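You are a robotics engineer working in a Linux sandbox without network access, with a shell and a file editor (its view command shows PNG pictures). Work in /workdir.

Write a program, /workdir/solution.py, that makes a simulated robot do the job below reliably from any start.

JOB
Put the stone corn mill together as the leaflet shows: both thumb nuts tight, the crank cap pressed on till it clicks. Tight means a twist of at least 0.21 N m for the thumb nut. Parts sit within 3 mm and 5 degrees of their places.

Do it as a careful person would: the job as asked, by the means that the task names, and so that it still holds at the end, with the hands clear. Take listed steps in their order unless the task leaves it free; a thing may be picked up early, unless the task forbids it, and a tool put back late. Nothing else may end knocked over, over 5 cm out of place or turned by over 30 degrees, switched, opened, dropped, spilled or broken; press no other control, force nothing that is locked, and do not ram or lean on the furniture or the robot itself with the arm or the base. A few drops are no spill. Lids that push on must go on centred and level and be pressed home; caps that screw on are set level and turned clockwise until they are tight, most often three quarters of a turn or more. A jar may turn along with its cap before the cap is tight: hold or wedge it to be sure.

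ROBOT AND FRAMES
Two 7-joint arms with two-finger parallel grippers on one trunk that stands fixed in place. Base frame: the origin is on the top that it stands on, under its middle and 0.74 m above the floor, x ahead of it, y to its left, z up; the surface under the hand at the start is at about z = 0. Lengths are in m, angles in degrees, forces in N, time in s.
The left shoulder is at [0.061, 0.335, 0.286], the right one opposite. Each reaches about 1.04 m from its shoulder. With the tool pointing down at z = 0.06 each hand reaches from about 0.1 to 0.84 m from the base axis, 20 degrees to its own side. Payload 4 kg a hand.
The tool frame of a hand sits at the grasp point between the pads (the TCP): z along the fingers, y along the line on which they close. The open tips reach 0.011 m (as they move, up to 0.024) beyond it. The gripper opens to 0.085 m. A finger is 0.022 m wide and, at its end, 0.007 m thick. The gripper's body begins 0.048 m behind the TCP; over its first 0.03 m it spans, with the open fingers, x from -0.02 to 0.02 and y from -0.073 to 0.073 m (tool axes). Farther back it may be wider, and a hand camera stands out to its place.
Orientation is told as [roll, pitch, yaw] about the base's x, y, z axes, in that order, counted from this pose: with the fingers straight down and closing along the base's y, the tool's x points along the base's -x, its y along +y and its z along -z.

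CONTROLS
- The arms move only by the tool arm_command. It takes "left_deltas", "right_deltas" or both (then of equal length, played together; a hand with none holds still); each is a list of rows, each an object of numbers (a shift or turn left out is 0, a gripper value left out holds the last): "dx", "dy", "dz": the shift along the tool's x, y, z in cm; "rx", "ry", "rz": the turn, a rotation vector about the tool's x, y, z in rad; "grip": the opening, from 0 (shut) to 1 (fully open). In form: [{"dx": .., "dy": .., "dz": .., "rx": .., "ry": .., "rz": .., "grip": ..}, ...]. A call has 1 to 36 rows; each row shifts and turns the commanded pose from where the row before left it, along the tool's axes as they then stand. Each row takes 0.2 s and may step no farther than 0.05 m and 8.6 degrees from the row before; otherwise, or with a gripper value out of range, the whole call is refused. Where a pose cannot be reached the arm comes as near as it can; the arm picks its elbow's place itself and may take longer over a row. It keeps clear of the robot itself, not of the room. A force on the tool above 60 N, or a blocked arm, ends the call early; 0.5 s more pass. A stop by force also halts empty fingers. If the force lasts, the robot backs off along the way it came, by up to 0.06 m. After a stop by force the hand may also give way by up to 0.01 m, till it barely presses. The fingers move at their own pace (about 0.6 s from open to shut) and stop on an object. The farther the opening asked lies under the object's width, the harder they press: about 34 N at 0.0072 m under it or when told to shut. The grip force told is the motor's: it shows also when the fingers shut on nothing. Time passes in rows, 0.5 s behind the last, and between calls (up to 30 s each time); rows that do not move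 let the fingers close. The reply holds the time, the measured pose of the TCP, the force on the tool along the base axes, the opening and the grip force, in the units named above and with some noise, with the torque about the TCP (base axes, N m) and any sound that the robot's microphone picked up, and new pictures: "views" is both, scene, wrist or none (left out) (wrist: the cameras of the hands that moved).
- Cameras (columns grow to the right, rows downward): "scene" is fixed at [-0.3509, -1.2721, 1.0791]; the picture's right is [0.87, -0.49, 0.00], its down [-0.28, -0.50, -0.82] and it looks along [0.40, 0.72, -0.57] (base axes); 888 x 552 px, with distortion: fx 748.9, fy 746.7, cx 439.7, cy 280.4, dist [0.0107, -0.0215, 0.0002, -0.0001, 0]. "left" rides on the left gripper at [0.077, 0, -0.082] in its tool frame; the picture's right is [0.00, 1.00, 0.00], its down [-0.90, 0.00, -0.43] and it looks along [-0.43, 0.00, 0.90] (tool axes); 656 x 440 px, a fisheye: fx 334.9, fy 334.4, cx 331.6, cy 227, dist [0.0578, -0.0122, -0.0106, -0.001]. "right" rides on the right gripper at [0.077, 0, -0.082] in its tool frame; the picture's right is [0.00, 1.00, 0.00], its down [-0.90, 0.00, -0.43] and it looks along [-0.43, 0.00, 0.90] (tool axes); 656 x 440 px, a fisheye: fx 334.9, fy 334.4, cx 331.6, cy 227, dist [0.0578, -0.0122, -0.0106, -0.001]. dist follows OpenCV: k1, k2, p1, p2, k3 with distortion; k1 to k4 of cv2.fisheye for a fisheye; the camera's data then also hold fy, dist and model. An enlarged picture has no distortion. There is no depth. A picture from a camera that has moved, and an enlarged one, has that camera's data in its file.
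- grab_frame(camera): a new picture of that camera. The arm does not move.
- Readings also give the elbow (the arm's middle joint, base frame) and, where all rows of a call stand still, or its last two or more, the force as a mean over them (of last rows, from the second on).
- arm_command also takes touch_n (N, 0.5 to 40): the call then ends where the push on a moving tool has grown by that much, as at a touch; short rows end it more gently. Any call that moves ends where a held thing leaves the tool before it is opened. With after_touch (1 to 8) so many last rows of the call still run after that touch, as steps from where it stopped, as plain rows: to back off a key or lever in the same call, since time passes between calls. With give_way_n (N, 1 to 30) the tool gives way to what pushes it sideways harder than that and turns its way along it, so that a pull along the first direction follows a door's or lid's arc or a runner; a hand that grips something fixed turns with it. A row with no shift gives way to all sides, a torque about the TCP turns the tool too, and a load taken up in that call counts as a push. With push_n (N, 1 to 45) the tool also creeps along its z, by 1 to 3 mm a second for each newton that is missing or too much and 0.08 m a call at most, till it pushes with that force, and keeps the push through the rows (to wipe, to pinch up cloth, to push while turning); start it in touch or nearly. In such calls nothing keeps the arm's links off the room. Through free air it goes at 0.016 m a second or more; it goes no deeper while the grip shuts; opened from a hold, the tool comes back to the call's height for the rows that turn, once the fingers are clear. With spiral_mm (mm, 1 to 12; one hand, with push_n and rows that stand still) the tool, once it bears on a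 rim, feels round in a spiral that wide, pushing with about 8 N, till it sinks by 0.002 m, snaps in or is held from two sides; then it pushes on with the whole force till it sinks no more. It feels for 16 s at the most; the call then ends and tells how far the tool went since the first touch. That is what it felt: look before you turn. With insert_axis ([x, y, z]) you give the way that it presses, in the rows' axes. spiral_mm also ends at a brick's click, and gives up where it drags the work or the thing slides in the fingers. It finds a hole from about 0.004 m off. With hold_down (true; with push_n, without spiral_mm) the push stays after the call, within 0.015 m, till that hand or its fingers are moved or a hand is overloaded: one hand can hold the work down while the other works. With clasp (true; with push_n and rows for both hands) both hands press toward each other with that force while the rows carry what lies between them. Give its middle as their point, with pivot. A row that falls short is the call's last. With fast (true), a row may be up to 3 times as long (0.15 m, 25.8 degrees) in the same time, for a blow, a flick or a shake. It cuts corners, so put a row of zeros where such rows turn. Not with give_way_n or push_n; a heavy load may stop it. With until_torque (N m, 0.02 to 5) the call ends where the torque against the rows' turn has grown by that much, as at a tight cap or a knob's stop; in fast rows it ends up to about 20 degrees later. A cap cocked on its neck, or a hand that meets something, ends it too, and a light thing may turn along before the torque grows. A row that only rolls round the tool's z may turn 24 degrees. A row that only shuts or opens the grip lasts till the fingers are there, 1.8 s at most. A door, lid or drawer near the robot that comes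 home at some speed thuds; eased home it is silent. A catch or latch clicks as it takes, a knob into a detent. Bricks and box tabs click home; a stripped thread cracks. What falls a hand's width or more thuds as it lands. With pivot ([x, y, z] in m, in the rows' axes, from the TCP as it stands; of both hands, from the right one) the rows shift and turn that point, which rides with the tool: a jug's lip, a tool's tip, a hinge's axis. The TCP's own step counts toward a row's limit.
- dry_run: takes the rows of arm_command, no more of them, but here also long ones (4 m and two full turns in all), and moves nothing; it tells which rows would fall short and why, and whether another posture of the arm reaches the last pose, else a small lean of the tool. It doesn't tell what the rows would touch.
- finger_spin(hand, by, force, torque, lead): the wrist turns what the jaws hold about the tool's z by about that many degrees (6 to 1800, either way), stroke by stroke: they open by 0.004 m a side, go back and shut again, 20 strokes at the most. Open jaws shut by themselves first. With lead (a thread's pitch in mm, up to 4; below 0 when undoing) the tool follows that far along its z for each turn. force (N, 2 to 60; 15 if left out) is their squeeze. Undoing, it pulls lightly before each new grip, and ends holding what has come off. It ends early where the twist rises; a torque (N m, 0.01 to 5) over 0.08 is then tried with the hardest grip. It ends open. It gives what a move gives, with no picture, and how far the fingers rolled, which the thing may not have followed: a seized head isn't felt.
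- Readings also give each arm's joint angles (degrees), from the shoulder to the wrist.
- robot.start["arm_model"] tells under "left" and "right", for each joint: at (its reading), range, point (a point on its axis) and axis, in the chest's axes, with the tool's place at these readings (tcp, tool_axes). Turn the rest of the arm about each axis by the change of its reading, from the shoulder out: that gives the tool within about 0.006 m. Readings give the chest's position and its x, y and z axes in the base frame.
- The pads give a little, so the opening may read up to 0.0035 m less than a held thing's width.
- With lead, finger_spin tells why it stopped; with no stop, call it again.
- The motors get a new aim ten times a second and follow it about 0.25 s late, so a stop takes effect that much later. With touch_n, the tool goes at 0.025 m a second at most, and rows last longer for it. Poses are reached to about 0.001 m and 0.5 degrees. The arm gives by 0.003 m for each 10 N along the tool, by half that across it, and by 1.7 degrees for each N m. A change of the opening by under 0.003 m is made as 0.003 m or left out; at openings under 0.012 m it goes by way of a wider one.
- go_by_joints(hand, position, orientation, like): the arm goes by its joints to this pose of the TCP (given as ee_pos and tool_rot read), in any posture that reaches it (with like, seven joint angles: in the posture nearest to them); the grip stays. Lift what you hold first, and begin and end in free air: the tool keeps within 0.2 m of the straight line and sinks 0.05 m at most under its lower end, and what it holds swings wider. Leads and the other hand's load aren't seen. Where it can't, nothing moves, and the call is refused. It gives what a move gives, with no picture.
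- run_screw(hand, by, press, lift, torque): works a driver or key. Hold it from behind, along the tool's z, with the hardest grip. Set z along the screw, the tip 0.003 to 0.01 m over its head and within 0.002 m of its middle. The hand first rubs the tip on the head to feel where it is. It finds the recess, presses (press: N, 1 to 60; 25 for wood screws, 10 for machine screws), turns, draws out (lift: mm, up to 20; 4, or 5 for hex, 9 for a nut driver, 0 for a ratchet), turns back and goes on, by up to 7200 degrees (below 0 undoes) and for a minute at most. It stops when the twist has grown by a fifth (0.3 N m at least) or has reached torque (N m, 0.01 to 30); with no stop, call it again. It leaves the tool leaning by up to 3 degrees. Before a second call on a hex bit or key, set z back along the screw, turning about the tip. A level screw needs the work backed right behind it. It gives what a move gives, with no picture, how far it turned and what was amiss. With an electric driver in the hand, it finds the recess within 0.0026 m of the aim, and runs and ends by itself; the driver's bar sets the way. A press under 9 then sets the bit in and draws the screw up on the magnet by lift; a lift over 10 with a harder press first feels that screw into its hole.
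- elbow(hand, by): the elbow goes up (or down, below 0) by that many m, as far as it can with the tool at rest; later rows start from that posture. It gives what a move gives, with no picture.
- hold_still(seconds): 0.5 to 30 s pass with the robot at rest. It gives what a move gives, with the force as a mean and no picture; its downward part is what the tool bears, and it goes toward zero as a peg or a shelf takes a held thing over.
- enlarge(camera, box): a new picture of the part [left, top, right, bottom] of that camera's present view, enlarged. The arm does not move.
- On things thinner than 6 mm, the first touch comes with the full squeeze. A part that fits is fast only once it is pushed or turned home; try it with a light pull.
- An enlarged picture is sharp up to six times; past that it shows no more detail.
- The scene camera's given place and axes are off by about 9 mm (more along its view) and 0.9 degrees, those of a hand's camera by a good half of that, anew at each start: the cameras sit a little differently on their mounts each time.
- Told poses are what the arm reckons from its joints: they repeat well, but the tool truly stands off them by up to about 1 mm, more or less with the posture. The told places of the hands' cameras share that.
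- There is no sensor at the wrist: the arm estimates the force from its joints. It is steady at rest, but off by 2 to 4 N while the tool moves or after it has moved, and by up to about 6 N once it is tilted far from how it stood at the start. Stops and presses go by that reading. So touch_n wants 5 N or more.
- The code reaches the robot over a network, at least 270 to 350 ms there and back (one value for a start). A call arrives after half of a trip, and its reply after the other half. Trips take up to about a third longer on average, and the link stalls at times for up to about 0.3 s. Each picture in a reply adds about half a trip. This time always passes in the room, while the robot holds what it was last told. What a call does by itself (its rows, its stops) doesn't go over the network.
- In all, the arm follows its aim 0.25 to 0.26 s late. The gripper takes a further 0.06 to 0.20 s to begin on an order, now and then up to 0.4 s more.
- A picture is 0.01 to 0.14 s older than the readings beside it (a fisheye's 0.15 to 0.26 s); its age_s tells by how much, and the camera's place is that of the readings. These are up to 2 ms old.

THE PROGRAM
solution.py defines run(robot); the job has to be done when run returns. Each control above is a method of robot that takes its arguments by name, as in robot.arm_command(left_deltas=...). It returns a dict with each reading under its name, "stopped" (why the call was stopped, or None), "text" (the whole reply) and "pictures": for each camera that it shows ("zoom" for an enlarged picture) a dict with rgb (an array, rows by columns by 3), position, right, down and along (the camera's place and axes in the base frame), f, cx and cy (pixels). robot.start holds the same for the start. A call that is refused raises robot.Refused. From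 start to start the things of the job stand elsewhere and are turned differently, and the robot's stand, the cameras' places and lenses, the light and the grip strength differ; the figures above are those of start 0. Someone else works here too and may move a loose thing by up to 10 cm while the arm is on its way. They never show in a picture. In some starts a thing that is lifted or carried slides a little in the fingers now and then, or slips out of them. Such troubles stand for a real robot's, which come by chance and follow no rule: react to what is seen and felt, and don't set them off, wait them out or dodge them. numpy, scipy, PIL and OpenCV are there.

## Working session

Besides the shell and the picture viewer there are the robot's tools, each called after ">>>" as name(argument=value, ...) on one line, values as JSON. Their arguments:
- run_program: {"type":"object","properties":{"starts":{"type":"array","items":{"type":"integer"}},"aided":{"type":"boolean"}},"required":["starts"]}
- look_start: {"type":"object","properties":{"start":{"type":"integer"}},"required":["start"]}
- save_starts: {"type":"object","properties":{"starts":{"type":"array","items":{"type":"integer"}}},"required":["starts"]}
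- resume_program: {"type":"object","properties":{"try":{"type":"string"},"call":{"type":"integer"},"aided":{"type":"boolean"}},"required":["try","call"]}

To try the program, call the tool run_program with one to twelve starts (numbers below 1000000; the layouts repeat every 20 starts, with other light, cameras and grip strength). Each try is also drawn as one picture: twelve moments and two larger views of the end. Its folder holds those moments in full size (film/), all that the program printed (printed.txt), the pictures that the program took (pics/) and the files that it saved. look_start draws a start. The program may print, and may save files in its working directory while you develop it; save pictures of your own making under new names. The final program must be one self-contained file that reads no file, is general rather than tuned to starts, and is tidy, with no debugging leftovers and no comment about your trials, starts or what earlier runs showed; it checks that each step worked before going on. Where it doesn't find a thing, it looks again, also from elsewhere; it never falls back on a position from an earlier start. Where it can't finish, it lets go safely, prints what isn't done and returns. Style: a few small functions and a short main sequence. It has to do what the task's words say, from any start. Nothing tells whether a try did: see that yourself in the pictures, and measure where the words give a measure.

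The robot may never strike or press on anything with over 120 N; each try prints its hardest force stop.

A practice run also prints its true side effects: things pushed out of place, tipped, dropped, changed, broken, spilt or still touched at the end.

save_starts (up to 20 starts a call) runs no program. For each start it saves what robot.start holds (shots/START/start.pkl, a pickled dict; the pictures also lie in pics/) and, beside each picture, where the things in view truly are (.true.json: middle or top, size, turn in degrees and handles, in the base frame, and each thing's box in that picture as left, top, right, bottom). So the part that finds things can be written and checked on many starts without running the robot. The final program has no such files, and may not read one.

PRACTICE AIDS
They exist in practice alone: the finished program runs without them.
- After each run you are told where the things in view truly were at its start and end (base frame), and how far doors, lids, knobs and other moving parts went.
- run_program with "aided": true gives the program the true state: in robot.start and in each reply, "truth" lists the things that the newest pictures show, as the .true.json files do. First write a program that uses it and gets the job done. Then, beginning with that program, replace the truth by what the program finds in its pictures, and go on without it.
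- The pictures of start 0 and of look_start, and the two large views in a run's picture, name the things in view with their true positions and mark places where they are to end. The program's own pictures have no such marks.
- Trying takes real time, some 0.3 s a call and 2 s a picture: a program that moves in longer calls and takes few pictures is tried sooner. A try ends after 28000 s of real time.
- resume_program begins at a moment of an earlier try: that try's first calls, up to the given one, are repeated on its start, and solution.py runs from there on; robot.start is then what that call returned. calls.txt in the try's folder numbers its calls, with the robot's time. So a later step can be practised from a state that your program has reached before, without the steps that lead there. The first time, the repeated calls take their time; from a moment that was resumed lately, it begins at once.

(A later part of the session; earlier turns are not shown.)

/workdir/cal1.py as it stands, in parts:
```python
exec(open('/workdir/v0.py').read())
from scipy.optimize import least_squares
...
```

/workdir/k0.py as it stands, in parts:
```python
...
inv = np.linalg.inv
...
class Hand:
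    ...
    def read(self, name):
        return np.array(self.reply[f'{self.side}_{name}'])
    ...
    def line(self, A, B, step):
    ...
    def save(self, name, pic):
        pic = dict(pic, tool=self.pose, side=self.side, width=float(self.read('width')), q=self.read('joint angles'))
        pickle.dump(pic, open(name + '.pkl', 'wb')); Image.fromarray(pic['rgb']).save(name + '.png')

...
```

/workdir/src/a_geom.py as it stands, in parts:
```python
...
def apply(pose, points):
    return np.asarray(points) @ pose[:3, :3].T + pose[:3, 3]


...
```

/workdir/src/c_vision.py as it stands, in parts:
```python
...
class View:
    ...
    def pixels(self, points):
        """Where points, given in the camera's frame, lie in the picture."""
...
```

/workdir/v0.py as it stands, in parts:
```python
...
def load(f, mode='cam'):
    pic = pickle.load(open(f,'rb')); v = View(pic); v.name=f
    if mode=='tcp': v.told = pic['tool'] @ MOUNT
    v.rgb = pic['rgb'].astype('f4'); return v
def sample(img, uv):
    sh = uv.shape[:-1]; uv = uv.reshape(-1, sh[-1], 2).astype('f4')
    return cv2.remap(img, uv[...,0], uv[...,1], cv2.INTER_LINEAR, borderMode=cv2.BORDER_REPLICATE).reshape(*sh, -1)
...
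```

>>> run_program(starts=[10], aided=true)

```text
start 10: the program ran to its end; ended at 27 s after 16 calls; force stops 0; side effects: none; picture: runs/005_start10/film.png
truly, at the start (base frame, m): masa pan middle [0.442, 0.255, 0.027], turned -90.0 degrees; mill spindle middle [0.482, 0.125, 0.097], turned -90.0 degrees; lower millstone middle [0.277, 0.275, 0.029], turned -90.0 degrees; upper millstone middle [0.277, 0.14, 0.03], turned -90.0 degrees; feed worm middle [0.53, 0.079, 0.041], turned -169.0 degrees; spacer sleeve middle [0.32, -0.199, 0.03], turned 177.0 degrees; spacer sleeve middle [0.23, -0.318, 0.03], turned 147.0 degrees; mill hopper middle [0.459, -0.334, 0.035], turned 79.0 degrees; mill crank middle [0.303, -0.29, 0.034], turned -90.0 degrees; thumb nut middle [0.251, -0.119, 0.021], turned 10.0 degrees; thumb nut middle [0.226, -0.187, 0.021], turned 90.0 degrees; crank cap middle [0.253, 0.026, 0.02], turned 15.0 degrees; mill foot middle [0.372, -0.04, 0.078], turned -90.0 degrees; mill leaflet middle [0.667, 0.008, 0.133], turned -87.0 degrees; white parts board middle [0.372, -0.04, 0.024], turned -90.0 degrees
truly, at the end (base frame, m): masa pan middle [0.442, 0.255, 0.027], turned -90.0 degrees; mill spindle middle [0.482, 0.125, 0.097], turned -90.0 degrees; lower millstone middle [0.277, 0.275, 0.029], turned -90.0 degrees; upper millstone middle [0.277, 0.14, 0.03], turned -90.0 degrees; feed worm middle [0.53, 0.079, 0.041], turned -169.0 degrees; spacer sleeve middle [0.32, -0.199, 0.03], turned 177.0 degrees; spacer sleeve middle [0.23, -0.318, 0.03], turned 147.0 degrees; mill hopper middle [0.459, -0.334, 0.035], turned 79.0 degrees; mill crank middle [0.303, -0.29, 0.034], turned -90.0 degrees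; thumb nut middle [0.251, -0.119, 0.021], turned 10.0 degrees; thumb nut middle [0.226, -0.187, 0.021], turned 90.0 degrees; crank cap middle [0.253, 0.026, 0.02], turned 15.0 degrees; mill foot middle [0.372, -0.04, 0.078], turned -90.0 degrees; mill leaflet middle [0.667, 0.008, 0.133], turned -87.0 degrees; red salsa jar middle [0.252, -0.535, 0.036], turned -100.0 degrees; white parts board middle [0.372, -0.04, 0.024], turned -90.0 degrees
-110.53729966830954
[9.2] right joints [ 0.4001 -0.2993  0.2001] err [0.1 0.7 0.1] [-0.15  0.16 -0.06] F[ 1.4  0.  -0.2] M[ 0.02  0.17 -0.03] w0.0851 q[  4.   12.4  -1.2 114.2   0.5  53.6 -26.1] 
    like [  5.  12.   0. 114.   0.  53. -26.]
[11.7] right grip 0.025 [ 0.4001 -0.3002  0.1999]  F[ 1.3  0.2 -0.3] M[-0.04  0.17 -0.01] w0.0256 q[  3.9  12.4  -1.2 114.2   0.5  53.6 -26. ] 
[15.7] right move [ 0.3999 -0.2999  0.2   ] err [-0.1  0.1  0. ] [ 0.25 -0.2   0.14] F[-0.9  0.1 -1.2] M[-0.06 -0.03 -0.01] w0.0256 q[ -8.7  12.9 -15.9 114.2   4.1  53.2  60.3] 
[18.0] right grip 0.085 [ 0.3999 -0.2999  0.2   ]  F[-0.8 -0.1 -1.1] M[-0.03 -0.02 -0.02] w0.0851 q[ -8.7  12.9 -15.9 114.2   4.1  53.2  60.2] 
[19.8] right grip 0.085 [ 0.3999 -0.2999  0.2   ]  F[-0.8 -0.1 -1.2] M[-0.05 -0.01 -0.03] w0.0851 q[ -8.7  12.9 -15.9 114.2   4.1  53.2  60.2] 
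[21.9] right grip 0.05 [ 0.3999 -0.2999  0.2   ]  F[-0.8  0.  -1.2] M[-0.05 -0.02 -0.01] w0.0504 q[ -8.7  12.9 -15.9 114.2   4.1  53.2  60.2] 
[24.0] right grip 0.024 [ 0.3999 -0.2999  0.1999]  F[-0.8  0.  -1.1] M[-0.06 -0.01 -0.02] w0.0243 q[ -8.7  12.9 -15.9 114.2   4.1  53.2  60.2] 
[26.0] right grip 0.012 [ 0.3999 -0.2999  0.1999]  F[-0.9  0.1 -1. ] M[-0.07 -0.02 -0.02] w0.0125 q[ -8.7  12.9 -15.9 114.2   4.1  53.2  60.2]
```

```bash
cd /workdir; python3 - <<'EOF'
exec(open('/workdir/v0.py').read())
out=[]
for n,ax in (('side25',0),('front25',1),('front85',1)):
    v=load(f'runs/005_start10/{n}.pkl'); T=v.pic['tool']; s=0.0005
    u,z=np.meshgrid(np.arange(-0.13,0.13,s),np.arange(-0.25,0.05,s))
    X=np.zeros(u.shape+(3,)); X[...,ax]=u; X[...,2]=z
    im=sample(v.rgb,v.pixels(apply(inv(v.told)@T,X))); im=(255*(im/255)**0.6).astype('u1').copy()
    for k in range(-12,13,2): c=int((k/100+0.13)/s); cv2.line(im,(c,0),(c,600),(0,200,255),1) if k%4==0 else None; cv2.putText(im,str(k),(c-8,12),0,0.4,(255,255,0))
    for k in range(-24,5,2): c=int((k/100+0.25)/s); cv2.line(im,(0,c),(520,c),(0,200,255),1) if k%4==0 else None; cv2.putText(im,str(k),(2,c+4),0,0.4,(255,255,0))
    out.append(im)
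Image.fromarray(np.hstack(out)).save('v/a.png')
EOF
```

```text
(no output)
```

View /workdir/v/a.png

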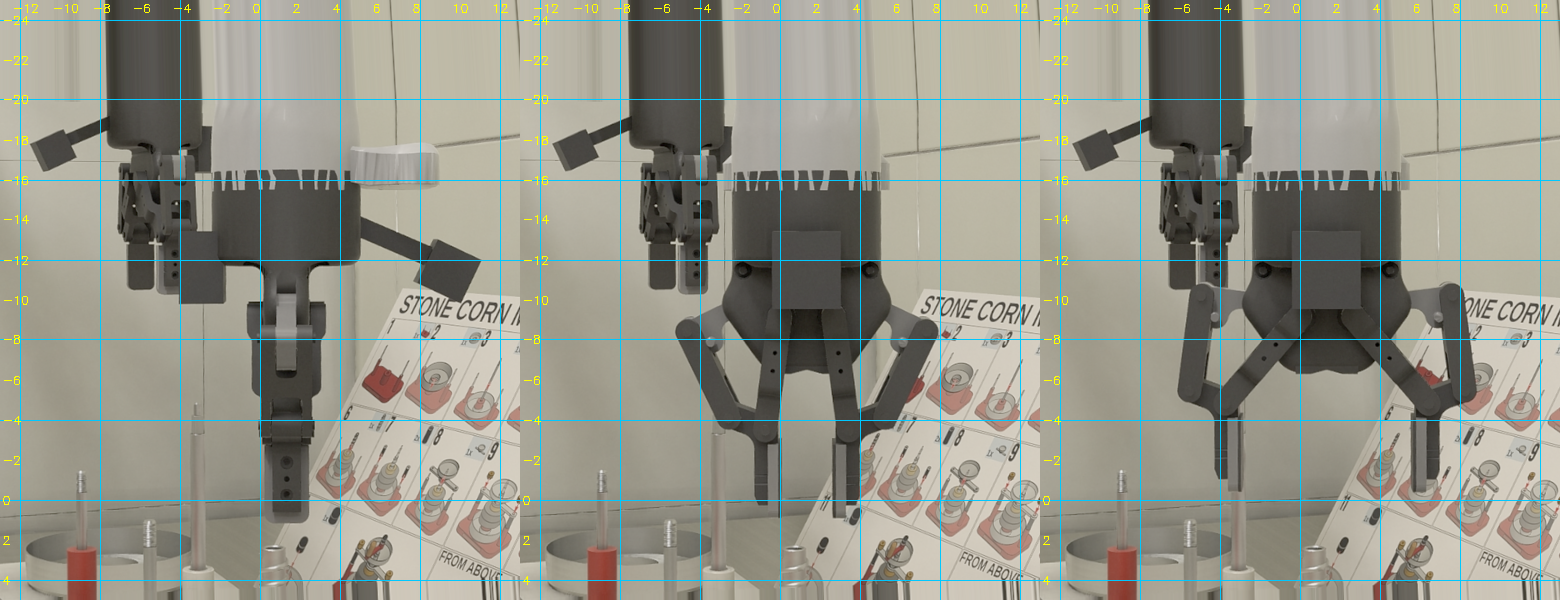

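```bash
cd /workdir && ls -la && ls src runs && cat src/a_geom.py src/b_shapes.py
```

```text
total 124
drwxr-xr-x  8 agent agent 4096 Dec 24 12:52 .
drwxr-xr-x 22 root  root  4096 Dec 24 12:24 ..
-rw-r--r--  1 agent agent 3332 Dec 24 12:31 base.py
-rw-r--r--  1 agent agent 1944 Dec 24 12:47 cal0.py
-rw-r--r--  1 agent agent 1806 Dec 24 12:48 cal1.py
-rw-r--r--  1 agent agent  176 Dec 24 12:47 cam0_left.npy
-rw-r--r--  1 agent agent  176 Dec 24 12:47 cam0_right.npy
-rw-r--r--  1 agent agent  176 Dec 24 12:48 cam1_left_cam.npy
-rw-r--r--  1 agent agent  176 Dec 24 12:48 cam1_left_tcp.npy
-rw-r--r--  1 agent agent  176 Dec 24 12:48 cam1_right_cam.npy
-rw-r--r--  1 agent agent  176 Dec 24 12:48 cam1_right_tcp.npy
-rw-r--r--  1 agent agent  577 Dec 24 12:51 dev.py
-rw-r--r--  1 agent agent  769 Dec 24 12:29 ex1.py
-rw-r--r--  1 agent agent 2008 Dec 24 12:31 ex2.py
-rw-r--r--  1 agent agent 2810 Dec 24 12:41 ex3.py
-rw-r--r--  1 agent agent  764 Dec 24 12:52 ex4.py
-rw-r--r--  1 agent agent  783 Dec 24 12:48 hough.py
-rw-r--r--  1 agent agent 1867 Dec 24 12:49 hough2.py
-rw-r--r--  1 agent agent 6486 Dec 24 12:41 k0.py
drwxr-xr-x  2 agent agent 4096 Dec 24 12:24 pics
drwxr-xr-x  6 agent agent 4096 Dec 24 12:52 runs
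-rw-r--r--  1 agent agent  590 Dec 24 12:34 sheet.py
drwxr-xr-x 22 agent agent 4096 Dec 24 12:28 shots
-rw-r--r--  1 agent agent 7250 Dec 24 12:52 solution.py
drwxr-xr-x  2 agent agent 4096 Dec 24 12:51 src
drwxr-xr-x  3 agent agent 4096 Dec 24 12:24 start0
-rw-r--r--  1 agent agent 1083 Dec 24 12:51 t1.py
drwxr-xr-x  2 agent agent 4096 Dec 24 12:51 v
-rw-r--r--  1 agent agent 3769 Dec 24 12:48 v0.py
runs:
002_start1
003_start1
004_start0
005_start10

src:
a_geom.py
b_shapes.py
c_vision.py
"""Assemble the stone corn mill in the leaflet's order, guided by the hand cameras.

Poses are 4x4 matrices in the base frame (m, degrees); shapes are written in mm.
"""
from dataclasses import dataclass, field

import cv2
import numpy as np
from numpy.linalg import inv, norm
from scipy.spatial.transform import Rotation


class Trouble(Exception):
    """A step did not work out."""


# ------------------------------------------------------------------ geometry

def frame(at=(0, 0, 0), turn=(0, 0, 0)):
    """Pose from a place and a rotation vector in degrees."""
    pose = np.eye(4)
    pose[:3, :3] = cv2.Rodrigues(np.radians(np.array(turn, float)))[0]
    pose[:3, 3] = at
    return pose


def upright(at, yaw=0.0):
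    return frame(at, (0, 0, yaw))


def tool(at, facing, tilt=0.0):
    """Fingers down, camera on the side `facing`, wrist leaning that way by `tilt`."""
    return upright(at, facing) @ frame(turn=(0, tilt, 0)) @ np.diag([1.0, -1, -1, 1])


def apply(pose, points):
    return np.asarray(points) @ pose[:3, :3].T + pose[:3, 3]


def raised(pose, by):
    return frame((0, 0, by)) @ pose


def turn_of(pose):
    return Rotation.from_matrix(pose[:3, :3]).as_rotvec(degrees=True)


def bearing(vector):
    return np.degrees(np.arctan2(vector[1], vector[0]))


def heading(pose):
    return bearing(pose[:3, 0])


def lean(pose):
    """Angle between a part's axis and the vertical."""
    return np.degrees(np.arccos(np.clip(pose[2, 2], -1, 1)))


def wrap(angle, period=360):
    return (angle + period / 2) % period - period / 2


def inside(polygon, u, v):
    hit = np.zeros(u.shape, bool)
    for (a, b), (c, d) in zip(polygon, np.roll(polygon, 1, 0)):
        if b != d:
            hit ^= ((b > v) != (d > v)) & (u < a + (c - a) * (v - b) / (d - b))
    return hit


def segment(start, end):
    """Points along a straight edge, and its direction at each."""
    start, end = np.array(start), np.array(end)
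    length = norm(end - start)
    points = np.linspace(start, end, int(6 + min(length, 0.06) * 400))[1:-1]
    return points, np.tile((end - start) / length, (len(points), 1))


class Lathe:
    """A solid of revolution, given by its (radius, height) profile."""

    def __init__(self, *profile, at=(0, 0)):
        self.profile, self.at = np.array(profile) / 1000, np.array([*at, 0]) / 1000

    def holds(self, points):
        return inside(self.profile, norm((points - self.at)[..., :2], axis=-1), points[..., 2])

    def edges(self, eye):
        towards = eye - self.at
        for (r, z), (next_r, next_z) in zip(self.profile, np.roll(self.profile, -1, 0)):
            if r > 0:
                a = np.linspace(0, 2 * np.pi, int(20 + r * 1500), endpoint=False)
                yield (self.at + np.stack([r * np.cos(a), r * np.sin(a), z + 0 * a], 1),
                       np.stack([-np.sin(a), np.cos(a), 0 * a], 1))
            if r == next_r and next_z > z and 0 < r < norm(towards[:2]):
                half = np.degrees(np.arccos(r / norm(towards[:2])))
                for side in (half, -half):
                    rim = upright(self.at, bearing(towards) + side)
                    yield segment(*apply(rim, [(r, 0, z), (r, 0, next_z)]))


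class Block:
    """An upright box between two corners."""

    def __init__(self, low, high):
        self.low, self.high = np.array(low) / 1000, np.array(high) / 1000

    def holds(self, points):
        return ((points > self.low) & (points < self.high)).all(-1)

    def edges(self, eye):
        (x0, y0, z0), (x1, y1, z1) = self.low, self.high
        corners = [(x0, y0), (x1, y0), (x1, y1), (x0, y1)]
        for a, b in zip(corners, corners[1:] + corners[:1]):
            yield segment((*a, z1), (*b, z1))
            if z1 - z0 > 0.01:
                yield segment((*a, z0), (*a, z1))


def hidden(shape, points, eye):
    """Which of the points the shape hides from the eye."""
    rays = (eye - points) / norm(eye - points, axis=1, keepdims=True)
    samples = points[:, None] + rays[:, None] * np.geomspace(0.0006, 0.1, 50)[:, None]
    return np.any([solid.holds(samples).any(1) for solid in shape], 0)


def outline(shape, eye):
    """The shape's edge points that the eye sees, and their directions."""
    points, along = map(np.vstack, zip(*[edge for solid in shape for edge in solid.edges(eye)]))
    seen = ~hidden(shape, points, eye)
    return points[seen], along[seen]


# ------------------------------------------------------------------ the mill

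BOARD = 0.012  # height of the parts board
STUD = 96  # from the mill's axis to each stud

FOOT = [Lathe((6.2, 17), (22, 16), (22, 53.5), (21.5, 54), (8.2, 54), (6.2, 52))] + [
    Lathe((0, 16), (11, 16), (11, 76), (4, 76), (4, 130.5), (2.5, 132), (0, 132), at=(0, y))
    for y in (STUD, -STUD)]
PAN = [Lathe((23.2, 0), (76, 0), (76, 30), (74.5, 30), (74.5, 2), (25, 2), (25, 14), (23.2, 14))]
SPINDLE = [Lathe((0, 0), (6, 0), (6, 144), (0, 144)), Block((-4, -4, 144), (4, 4, 159)),
           Lathe((0, 159), (3, 159), (3, 167.8), (1.8, 169), (0, 169))]
LOWER = [Lathe((6.3, 0), (50, 0), (50, 21.5), (12, 22), (12, 33.5), (11.5, 34), (7.5, 34), (6.3, 32.8))]
UPPER = [Lathe((14.3, 0), (50, 0), (50, 21), (26, 22), (26, 34.4), (25.4, 35), (15.2, 35), (14.3, 34.1))]
WORM = [Lathe((6.3, 0), (9, 0), (9, 57.5), (8.5, 58), (7.3, 58), (6.3, 57))]
SLEEVE = [Lathe((4.4, 0), (10, 0), (10, 35.5), (9.5, 36), (5.5, 36), (4.4, 35))]
HOPPER = [Lathe((13, 0), (16, 0), (16, 7), (58, 34), (58, 46), (55, 46), (55, 35.5), (13, 8))] + [
    solid for s in (1, -1) for solid in (
        Lathe((4.5, 0), (14, 0), (14, 5), (5.5, 5), (4.5, 4), at=(s * STUD, 0)),
        Block((min(s * 16, s * 86), -11, 0), (max(s * 16, s * 86), 11, 4)))]
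NUT = [Lathe((4, 0), (9.5, 0), (9.5, 4), (13.5, 5), (13.5, 17), (4.2, 17))]
CRANK = [Lathe((0, 0), (12, 0), (12, 11.3), (11.3, 12), (0, 12)), Block((-4.3, -4.3, 11), (4.3, 4.3, 12)),
         Block((9, -8, 0), (90, 8, 8)), Lathe((0, 8), (13, 12), (13, 38), (0, 44), at=(81, 0))]
CAP = [Lathe((0, 0), (11, 0), (11, 14.5), (0, 16))]
```

```bash
cd /workdir && cat src/c_vision.py && cat dev.py && cat k0.py && cat t1.py && cat sheet.py
```

```text
# ------------------------------------------------------------------ vision

def sample(image, pixels):
    u, v = np.moveaxis(pixels.astype('f4'), -1, 0)
    return cv2.remap(image, u, v, cv2.INTER_LINEAR)


class View:
    """A picture from a hand's camera, with the tool's pose when it was taken."""

    def __init__(self, picture, tool_pose, fingers=()):
        self.lens, self.tool, self.fingers = picture, tool_pose, fingers
        self.rgb = picture['rgb'].astype('f4')

    def pixels(self, points):
        """Where points, given in the camera's frame, lie in the picture."""
        lens, (x, y, z) = self.lens, np.moveaxis(points, -1, 0)
        scale = 1 / np.maximum(z, 1e-6)
        if lens.get('model') == 'fisheye':
            r = np.hypot(x, y) + 1e-12
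            angle = np.arctan2(r, z)
            scale = angle * np.polyval([*lens['dist'][::-1], 1], angle ** 2) / r
        return np.stack([lens['f'] * x * scale + lens['cx'],
                         lens.get('fy', lens['f']) * y * scale + lens['cy']], -1)

    def trace(self, shape, pose):
        """The visible edge points of a shape at that pose in the camera's frame, their pixels and normals."""
        points, along = outline(shape, inv(pose)[:3, 3])
        pixels = self.pixels(apply(pose, points))
        tangents = self.pixels(apply(pose, points + 1e-4 * along)) - pixels
        normals = tangents[:, ::-1] * (-1, 1) / (norm(tangents, axis=1, keepdims=True) + 1e-12)
        seen = ((pixels > 3) & (pixels < np.array(self.rgb.shape[1::-1]) - 4)).all(1)
        if self.fingers:
            seen &= ~hidden(self.fingers, apply(MOUNT @ pose, points), MOUNT[:3, 3])
        return points[seen], pixels[seen], normals[seen]

    def snap(self, pixels, normals, reach):
        """How far along each normal the best edge lies, and how clear it is (0 to 1)."""
        image = cv2.GaussianBlur(self.rgb, (0, 0), max(0.8, reach / 10))
        steps = np.linspace(-reach, reach, 25)
        lines = pixels[:, None] + steps[:, None] * normals[:, None]
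        profile = sum(sample(image, lines + k * normals[:, None, ::-1] * (1, -1)) for k in (-2, 0, 2)) / 3
        slope = norm(profile[:, 2:] - profile[:, :-2], axis=2) * 6 / min(reach, 10)
        before, here, after = slope[:, :-2], slope[:, 1:-1], slope[:, 2:]
        peaks = here * (here >= before) * (here >= after)
        best = np.arange(len(pixels)), np.argmax(peaks * np.exp(-3 * (steps[2:-2] / reach) ** 2), 1)
        between = 0.5 * (before - after)[best] / np.minimum((before - 2 * here + after)[best], -1e-6)
        return steps[2 + best[1]] + np.clip(between, -1, 1) * reach / 12, peaks[best] ** 2 / (peaks[best] ** 2 + 9)

    def best_shift(self, pixels, normals, reach):
        """The shift of an outline, up to `reach` pixels, that lays it best on the picture's edges."""
        step = max(1.0, reach / 20)
        field_ = edge_field(self.rgb, step)
        shifts = np.mgrid[-20:21, -20:21].reshape(2, -1).T * reach / 20
        found = sample(field_, pixels + shifts[:, None])
        return shifts[np.argmax((found * doubled(normals)).sum((1, 2)))]


def doubled(directions):
    """Directions at twice their angle, so that opposite ones agree."""
    x, y = np.moveaxis(directions, -1, 0)
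    return np.stack([x * x - y * y, 2 * x * y], -1)


def edge_field(rgb, blur):
    """The doubled direction across the edge at each pixel; clear edges have length 1."""
    image = cv2.GaussianBlur(rgb, (0, 0), max(0.8, blur / 2))
    slope = np.stack(np.gradient(image, axis=(1, 0)), -1) * max(1, blur / 2)
    return cv2.GaussianBlur(doubled(slope).sum(2) / ((slope ** 2).sum((2, 3))[..., None] + 16), (0, 0), blur / 1.5)


def fit(shape, views, place, slack, reach):
    """Lay the shape's edges on those in the views.

    place(values, view) is the shape's pose in that view's camera, `slack` tells how far from
    zero each value may lie, and `reach` (m) how far off the outline may be at first.
    Returns the values and the share of the outline that was found.
    """
    slack, values = np.array(slack, float), np.zeros(len(slack))
    for round_, window in enumerate((0, 14, 10, 7, 5, 4, 3, 3)):
        rows, misses, weights = [], [], []
        for view in views:
            pose = place(values, view)
            points, pixels, normals = view.trace(shape, pose)
            if len(points) < 10:
                return values, 0.0
            per_m = view.lens['f'] / norm(apply(pose, points), axis=1).mean()
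            if round_ == 0:
                miss, weight = normals @ view.best_shift(pixels, normals, reach * per_m), np.ones(len(points))
            else:
                miss, weight = view.snap(pixels, normals, np.clip(window * per_m / 8000, 3, window))
            nudged = [view.pixels(apply(place(values + d, view), points)) for d in np.diag(slack / 100)]
            rows.append(((np.array(nudged) - pixels) * normals).sum(2).T * 100)
            misses.append(miss)
            weights.append(weight)
        rows, misses, weights = map(np.concatenate, (rows, misses, weights))
        step, left = np.zeros(len(slack)), misses
        for _ in range(5):
            trust = weights / (1 + (left / (window / 3 or 1e3)) ** 2) ** 2 / 20
            step = np.linalg.solve(rows.T * trust @ rows + np.eye(len(slack)),
                                   rows.T * trust @ misses - values / slack)
            left = misses - rows @ step
        values += step * slack
    return values, float(np.mean(weights * (abs(left) < 1.3)))


MOUNT = frame((0.077, 0, -0.082), (0, -25.5, 0)) @ upright((0, 0, 0), 90)  # camera in the tool's frame

import sys, glob, pickle, time
from PIL import Image
for f in sorted(glob.glob('/workdir/src/[a-f]_*.py')): exec(compile(open(f).read(), f, 'exec'))
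np.set_printoptions(precision=3, suppress=True, linewidth=200)
from sheet import sheet
def load(f):
    pic = pickle.load(open(f,'rb')); v = View(pic, pic['tool']); v.name=f; return v
def draw(v, shape, pose, name, crop=False):
    im = v.lens['rgb'].copy(); _, px, n = v.trace(shape, pose)
    for u in px: cv2.circle(im,(int(u[0]*8),int(u[1]*8)),7,(0,255,255),-1,cv2.LINE_AA,3)
    Image.fromarray(im).save(name); return name
import pickle
import cv2
import numpy as np
from PIL import Image
from scipy.spatial.transform import Rotation as Rot
np.set_printoptions(precision=4, suppress=True, linewidth=200)

def frame(at=(0, 0, 0), turn=(0, 0, 0)):
    T = np.eye(4)
    T[:3, :3], T[:3, 3] = Rot.from_rotvec(np.array(turn, float)).as_matrix(), at
    return T

def standing(at, yaw=0.0):
    return frame(at, (0, 0, np.radians(yaw)))

def tool(at, facing, tilt=0.0):
    return standing(at, facing) @ frame(turn=(0, np.radians(tilt), 0)) @ np.diag([1.0, -1, -1, 1])

def apply(T, points):
    return np.asarray(points) @ T[:3, :3].T + T[:3, 3]

def raised(T, by):
    return frame((0, 0, by)) @ T

def heading(T):
    return np.degrees(np.arctan2(T[1, 0], T[0, 0]))

def wrap(a, period=360.0):
    return (a + period / 2) % period - period / 2

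def turn_of(T):
    return Rot.from_matrix(T[:3, :3]).as_rotvec()

inv = np.linalg.inv
MOUNT = frame((0.077, 0, -0.082), (0, -np.radians(25.5), 0)) @ standing((0, 0, 0), 90)

class View:
    def __init__(self, pic):
        self.pic = pic
        self.told = np.eye(4)
        self.told[:3, :3] = Rot.from_matrix(np.stack([pic['right'], pic['down'], pic['along']], 1)).as_matrix()
        self.told[:3, 3] = pic['position']
    def pixels(self, X):
        p = self.pic
        x, y, z = np.moveaxis(X, -1, 0)
        if p.get('model') == 'fisheye':
            r = np.hypot(x, y) + 1e-12
            a = np.arctan2(r, z)
            s = a * np.polyval([*p['dist'][::-1], 1], a * a) / r
        else:
            s = 1 / np.maximum(z, 1e-6)
        return np.stack([p['f'] * x * s + p['cx'], p.get('fy', p['f']) * y * s + p['cy']], -1)

class Hand:
    def __init__(self, robot, side):
        self.robot, self.side, self.reply = robot, side, robot.start
        self.sign = 1 if side == 'left' else -1
        self.shoulder = np.array([0.06, 0.33 * self.sign, 0.286])
        self.lens = View(robot.start['pictures'][side])
    def read(self, name):
        return np.array(self.reply[f'{self.side}_{name}'])
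    @property
    def pose(self):
        T = frame(self.read('ee_pos'))
        T[:3, :3] = Rot.from_euler('xyz', self.read('tool_rot'), degrees=True).as_matrix() @ np.diag([-1, 1, -1])
        return T
    def posture(self, T):
        reach = apply(T, (0, 0, -0.3095)) - self.shoulder
        far, upper, fore = np.linalg.norm(reach), 0.4208, 0.3144
        far_ = np.clip(far, 0.15, 0.735)
        swing = np.arctan2(reach[1], reach[0])
        lean = np.arccos(reach[2] / far) - np.arccos((upper ** 2 + far_ ** 2 - fore ** 2) / (2 * upper * far_))
        bend = np.pi - np.arccos((upper ** 2 + fore ** 2 - far_ ** 2) / (2 * upper * fore))
        a, b, c = (Rot.from_euler('ZY', [swing, lean + bend]).inv() * Rot.from_matrix(T[:3, :3])).as_euler('ZYZ')
        s = self.sign
        return wrap(np.degrees([-s * swing, lean, 0, bend, s * a, b, s * (c + np.pi)]))
    def log(self, what, T=None):
        e = '' if T is None else f'err {(self.pose[:3,3]-T[:3,3])*1000} {np.degrees(turn_of(self.pose@inv(T))).round(2)}'
        print(f"[{self.reply['clock']}] {self.side} {what} {self.read('ee_pos')} {e} F{self.read('ft_force')} M{self.read('moment')} w{self.read('width')} q{self.read('joint angles')} {self.reply['stopped'] or ''}")
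    def send(self, rows, **options):
        for i in range(0, len(rows), 36):
            self.reply = self.robot.arm_command(**{self.side + '_deltas': rows[i:i + 36]}, **options)
            if self.reply['stopped']:
                break
        return self.reply['stopped']
    def line(self, A, B, step):
        ends = [wrap(heading(T) - np.degrees(np.arctan2(*(T[:3, 3] - self.shoulder)[1::-1]))) + np.degrees(np.arctan2(*(T[:3, 3] - self.shoulder)[1::-1])) for T in (A, B)]
        spin = ends[1] - ends[0]
        rest = turn_of(inv(A) @ standing((0, 0, 0), -spin) @ B)
        n = int(max(np.linalg.norm(B[:3, 3] - A[:3, 3]) / step, (abs(spin) + np.degrees(np.linalg.norm(rest))) / 8)) + 1
        out = []
        for f in np.arange(1, n + 1) / n:
            T = standing((0, 0, 0), spin * f) @ A @ frame(turn=rest * f)
            T[:3, 3] = A[:3, 3] + f * (B[:3, 3] - A[:3, 3])
            out.append(T)
        return out
    def rows(self, goals, step=0.04):
        path = [self.pose]
        for G in goals:
            path += self.line(path[-1], G, step)
        steps = [inv(a) @ b for a, b in zip(path, path[1:])]
        return [dict(zip(('dx', 'dy', 'dz', 'rx', 'ry', 'rz'), map(float, [*S[:3, 3] * 100, *turn_of(S)]))) for S in steps]
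    def move(self, *goals, step=0.04, **options):
        s = self.send(self.rows(goals, step) + [{}], **options)
        self.log('move', goals[-1])
        return s
    def joints(self, T):
        rpy = Rot.from_matrix(T[:3, :3] @ np.diag([-1, 1, -1])).as_euler('xyz', degrees=True)
        self.reply = self.robot.go_by_joints(hand=self.side, position=T[:3, 3].tolist(), orientation=rpy.tolist(), like=self.posture(T).tolist())
        self.log('joints', T); print('    like', self.posture(T).round())
    def travel(self, T, height=0.25):
        A = self.pose
        return self.move(raised(A, max(0, height - A[2, 3])), raised(T, max(0, height - T[2, 3])), T)
    def settle(self, T, tol=0.0003):
        for _ in range(4):
            if np.linalg.norm(self.pose[:3, 3] - T[:3, 3]) < tol:
                break
            self.move(T)
    def grip(self, width):
        self.send([{'grip': float(np.clip(width / 0.085, 0, 1))}, {}]); self.log(f'grip {width}')
    def look(self, at, radius, name=None):
        X = apply(inv(self.pose @ MOUNT), at)
        (u, v), w = self.lens.pixels(X), max(30, radius / np.linalg.norm(X) * self.lens.pic['f'])
        box = [int(b) for b in np.clip([u - w, v - w, u + w, v + w], 0, [656, 440] * 2)]
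        pic = self.robot.enlarge(camera=self.side, box=box)['pictures']['zoom']
        if name: self.save(name, pic)
        return View(pic)
    def save(self, name, pic):
        pic = dict(pic, tool=self.pose, side=self.side, width=float(self.read('width')), q=self.read('joint angles'))
        pickle.dump(pic, open(name + '.pkl', 'wb')); Image.fromarray(pic['rgb']).save(name + '.png')

def viewing(at, facing, far, tilt=0, off=18):
    "tool pose from which the camera sees `at` from that far, `off` degrees off the tool's axis"
    T = tool((0, 0, 0), facing, tilt); a = np.radians(off)
    return tool(np.array(at) - apply(T, MOUNT[:3, 3] + far * np.array([-np.sin(a), 0, np.cos(a)])), facing, tilt)
exec(open('/workdir/dev.py').read())
D='runs/004_start0/'
def cam(v): e=np.load(f"cam1_{v.lens['side']}_tcp.npy"); return v.tool@MOUNT@frame(e[:3],np.degrees(e[3:]))
jobs=[(PAN,['pan_left0','pan_left1'],(0.52,0.31),0),(LOWER,['lower_left1'],(0.277,0.275),0),(UPPER,['upper_left0','upper_left1'],(0.277,0.14),0),
(HOPPER,['hopper_right0','hopper_right1'],(0.462,-0.302),90),(NUT,['nut_right1'],(0.281,-0.338),0),(SLEEVE,['sleeve_right0','sleeve_right1'],(0.376,-0.242),0),
(CAP,['cap_right0','cap_right1'],(0.25,-0.087),0),(SPINDLE,['spindle_left0','spindle_left1'],(0.482,0.125),0),(CRANK,['crank_right0','crank_right1'],(0.332,-0.256),-90)]
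out=[]
for sh,fs,c,yaw in jobs:
    V=[load(D+f+'.pkl') for f in fs]; T=upright((*c,0.012),yaw)
    place=lambda p,v: inv(cam(v))@T@upright(p[:3],p[3])
    t=time.time(); p,q=fit(sh,V,place,[0.005,0.005,0.001,3],0.005); print(fs[0],p[:3]*1000,p[3],q,time.time()-t)
    for v,f in zip(V,fs): out.append(draw(v,sh,place(p,v),f'v/o_{f}.png'))
sheet([o for o in out if o[-5]=='1' or 'crank' in o or 'hopper' in o or 'cap' in o],'v/a.png',4,480)
import sys
from PIL import Image, ImageDraw
def sheet(files, out, cols=3, size=520):
    rows=(len(files)+cols-1)//cols
    ims=[Image.open(f).convert('RGB') for f in files]
    for im in ims: im.thumbnail((size,size))
    h=max(im.size[1] for im in ims)
    W=Image.new('RGB',(cols*size,rows*h))
    for i,(f,im) in enumerate(zip(files,ims)):
        ImageDraw.Draw(im).text((4,4),'/'.join(f.split('/')[-2:]),fill=(0,255,255))
        W.paste(im,((i%cols)*size,(i//cols)*h))
    W.save(out)
if __name__=='__main__':
    sheet(sys.argv[4:], sys.argv[1], int(sys.argv[2]), int(sys.argv[3]))
```

View /workdir/start0/pics/000_scene.png

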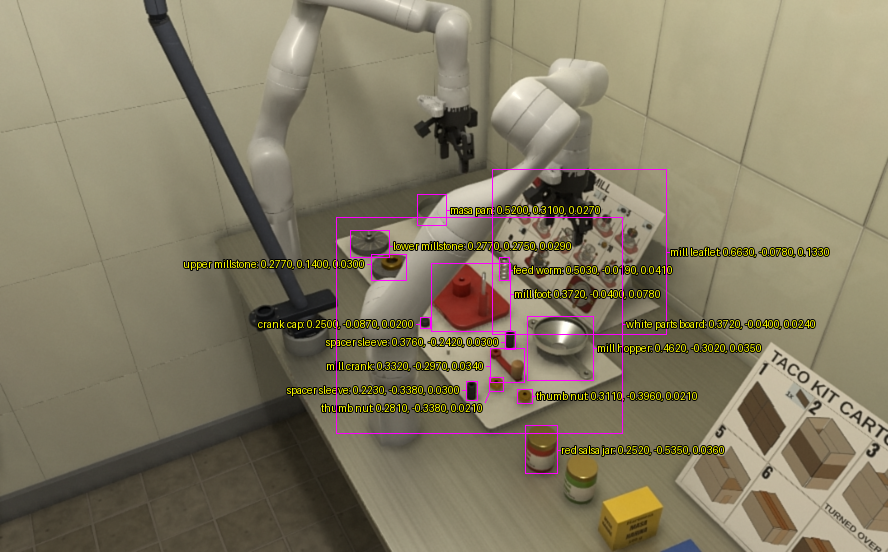

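```bash
cd /workdir && ls runs/004_start0 runs/003_start1 runs/005_start10 | head -150; ls v | head -80; python3 -c "
import json
t=json.load(open('shots/0/pics/000_scene.true.json'))
print(json.dumps(t)[:3000])"
```

```text
runs/003_start1:
boss_t.pkl
boss_t.png
calls.txt
cap_t.pkl
cap_t.png
crank_s.pkl
crank_s.png
crank_t.pkl
crank_t.png
crank_t2.pkl
crank_t2.png
film
film.png
foot_t.pkl
foot_t.png
hop_s.pkl
hop_s.png
hop_t.pkl
hop_t.png
low_s.pkl
low_s.png
low_t.pkl
low_t.png
nut_t.pkl
nut_t.png
pan_s.pkl
pan_s.png
pan_t.pkl
pan_t.png
pics
printed.txt
slv_t.pkl
slv_t.png
solution.py
spin_s.pkl
spin_s.png
spin_s2.pkl
spin_s2.png
stud_s.pkl
stud_s.png
upp_s.pkl
upp_s.png
upp_t.pkl
upp_t.png
worm_t.pkl
worm_t.png

runs/004_start0:
boss_left0.pkl
boss_left0.png
boss_left1.pkl
boss_left1.png
boss_left2.pkl
boss_left2.png
boss_left3.pkl
boss_left3.png
boss_left4.pkl
boss_left4.png
boss_left5.pkl
boss_left5.png
boss_right0.pkl
boss_right0.png
boss_right1.pkl
boss_right1.png
boss_right2.pkl
boss_right2.png
boss_right3.pkl
boss_right3.png
boss_right4.pkl
boss_right4.png
boss_right5.pkl
boss_right5.png
calls.txt
cap_right0.pkl
cap_right0.png
cap_right1.pkl
cap_right1.png
crank_right0.pkl
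crank_right0.png
crank_right1.pkl
crank_right1.png
film
film.png
foot_left0.pkl
foot_left0.png
foot_left1.pkl
foot_left1.png
foot_left2.pkl
foot_left2.png
foot_left3.pkl
foot_left3.png
foot_left4.pkl
foot_left4.png
foot_left5.pkl
foot_left5.png
foot_right0.pkl
foot_right0.png
foot_right1.pkl
foot_right1.png
foot_right2.pkl
foot_right2.png
foot_right3.pkl
foot_right3.png
foot_right4.pkl
foot_right4.png
foot_right5.pkl
foot_right5.png
handview0.pkl
handview0.png
handview1.pkl
handview1.png
handview2.pkl
handview2.png
hopper_right0.pkl
hopper_right0.png
hopper_right1.pkl
hopper_right1.png
lower_left1.pkl
lower_left1.png
nut_right1.pkl
nut_right1.png
pan_left0.pkl
pan_left0.png
pan_left1.pkl
pan_left1.png
park_left.pkl
park_left.png
park_right.pkl
park_right.png
pics
printed.txt
sleeve_right0.pkl
sleeve_right0.png
sleeve_right1.pkl
sleeve_right1.png
solution.py
spindle_left0.pkl
spindle_left0.png
spindle_left1.pkl
spindle_left1.png
spindle_left2.pkl
spindle_left2.png
spindlefull_left0.pkl
spindlefull_left0.png
upper_left0.pkl
upper_left0.png
upper_left1.pkl
upper_left1.png
worm_right0.pkl
a.png
b.png
c0.png
c1.png
c10.png
c11.png
c2.png
c3.png
c4.png
c5.png
c6.png
c7.png
c8.png
c9.png
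h_cap.png
h_hopper.png
h_pan.png
h_sleeve.png
h_spindle.png
h_upper.png
o_cap_right0.png
o_cap_right1.png
o_crank_right0.png
o_crank_right1.png
o_hopper_right0.png
o_hopper_right1.png
o_lower_left1.png
o_nut_right1.png
o_pan_left0.png
o_pan_left1.png
o_sleeve_right0.png
o_sleeve_right1.png
o_spindle_left0.png
o_spindle_left1.png
o_upper_left0.png
o_upper_left1.png
scenes0.png
scenes1.png
top1.png
top11.png
top17.png
{"time_s": 0.0, "things": [{"name": "masa pan", "centre": [0.52, 0.31, 0.027], "size": [0.152, 0.152, 0.03], "yaw": -158.0, "tilt": 0, "foot_top_z": [0.012, 0.042], "box": [417, 194, 446, 225]}, {"name": "mill spindle", "centre": [0.482, 0.125, 0.097], "size": [0.012, 0.012, 0.169], "yaw": -90.0, "tilt": 0, "foot_top_z": [0.012, 0.181]}, {"name": "lower millstone", "centre": [0.277, 0.275, 0.029], "size": [0.1, 0.1, 0.034], "yaw": -90.0, "tilt": 0, "foot_top_z": [0.012, 0.046], "box": [350, 230, 389, 257]}, {"name": "upper millstone", "centre": [0.277, 0.14, 0.03], "size": [0.1, 0.1, 0.035], "yaw": -90.0, "tilt": 0, "foot_top_z": [0.012, 0.047], "box": [371, 254, 406, 280]}, {"name": "feed worm", "centre": [0.503, -0.019, 0.041], "size": [0.023, 0.023, 0.058], "yaw": 131.0, "tilt": 0, "foot_top_z": [0.012, 0.07], "box": [499, 257, 509, 280]}, {"name": "spacer sleeve", "centre": [0.376, -0.242, 0.03], "size": [0.02, 0.02, 0.036], "yaw": -102.0, "tilt": 0, "foot_top_z": [0.012, 0.048], "box": [505, 331, 515, 349]}, {"name": "spacer sleeve", "centre": [0.223, -0.338, 0.03], "size": [0.02, 0.02, 0.036], "yaw": 103.0, "tilt": 0, "foot_top_z": [0.012, 0.048], "box": [466, 381, 477, 400]}, {"name": "mill hopper", "centre": [0.462, -0.302, 0.035], "size": [0.22, 0.116, 0.046], "yaw": -90.0, "tilt": 0, "foot_top_z": [0.012, 0.058], "box": [527, 316, 593, 380]}, {"name":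 "mill crank", "centre": [0.332, -0.297, 0.034], "size": [0.106, 0.026, 0.044], "yaw": -90.0, "tilt": 0, "foot_top_z": [0.012, 0.056], "box": [490, 348, 524, 382]}, {"name": "thumb nut", "centre": [0.281, -0.338, 0.021], "size": [0.028, 0.027, 0.017], "yaw": 169.0, "tilt": 0, "foot_top_z": [0.012, 0.029], "box": [489, 377, 503, 391]}, {"name": "thumb nut", "centre": [0.311, -0.396, 0.021], "size": [0.028, 0.027, 0.017], "yaw": 57.0, "tilt": 0, "foot_top_z": [0.012, 0.029], "box": [517, 389, 532, 403]}, {"name": "crank cap", "centre": [0.25, -0.087, 0.02], "size": [0.022, 0.022, 0.016], "yaw": -166.0, "tilt": 0, "foot_top_z": [0.012, 0.028], "box": [420, 317, 430, 328]}, {"name": "mill foot", "centre": [0.372, -0.04, 0.078], "size": [0.23, 0.15, 0.132], "yaw": -90.0, "tilt": 0, "foot_top_z": [0.012, 0.144], "box": [431, 263, 510, 331]}, {"name": "mill leaflet", "centre": [0.663, -0.078, 0.133], "size": [0.42, 0.193, 0.265], "yaw": -88.0, "tilt": 0, "foot_top_z": [0.0, 0.265], "box": [492, 169, 666, 334]}, {"name": "white parts board", "centre": [0.372, -0.04, 0.024], "size": [0.78, 0.33, 0.047], "yaw": -90.0, "tilt": 0, "foot_top_z": [0.0, 0.047], "box": [336, 217, 622, 433]}, {"name": "red salsa jar", "centre": [0.252, -0.535, 0.036], "size": [0.054, 0.054, 0.072], "yaw": -100.0, "tilt": 0, "foot_top_z": [0.0, 0.072], "box": [525, 425, 557, 473]}]}
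```

```bash
cd /workdir && python3 sheet.py v/a.png 4 400 runs/003_start1/{boss_t,cap_t,crank_s,crank_t,crank_t2,hop_s,hop_t,low_s,low_t,nut_t,pan_s,slv_t,spin_s,upp_s,upp_t,worm_t}.png; ls runs/002_start1 runs/002_start1/pics runs/005_start10; ls pics
```

```text
runs/002_start1:
calls.txt
film
film.png
leaf.pkl
leaf.png
pics
printed.txt
s00.pkl
s00.png
s01.pkl
s01.png
s10.pkl
s10.png
s11.pkl
s11.png
s20.pkl
s20.png
s21.pkl
s21.png
sc.pkl
sc.png
sleaf.pkl
sleaf.png
solution.py
z00.pkl
z00.png
z01.pkl
z01.png
z02.pkl
z02.png
z10.pkl
z10.png
z11.pkl
z11.png
z12.pkl
z12.png

runs/002_start1/pics:
000_left.json
000_left.png
000_right.json
000_right.png
000_scene.json
000_scene.png
003_right.json
003_right.png
004_zoom.json
004_zoom.png
006_zoom.json
006_zoom.png
007_zoom.json
007_zoom.png
008_zoom.json
008_zoom.png
009_zoom.json
009_zoom.png
010_zoom.json
010_zoom.png
013_scene.json
013_scene.png
014_zoom.json
014_zoom.png
015_zoom.json
015_zoom.png
016_zoom.json
016_zoom.png
017_zoom.json
017_zoom.png
018_zoom.json
018_zoom.png
019_zoom.json
019_zoom.png
020_zoom.json
020_zoom.png

runs/005_start10:
calls.txt
film
film.png
fing12.pkl
fing12.png
fing24.pkl
fing24.png
fing50.pkl
fing50.png
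fing85.pkl
fing85.png
front25.pkl
front25.png
front85.pkl
front85.png
pics
printed.txt
side.pkl
side.png
side25.pkl
side25.png
solution.py
```

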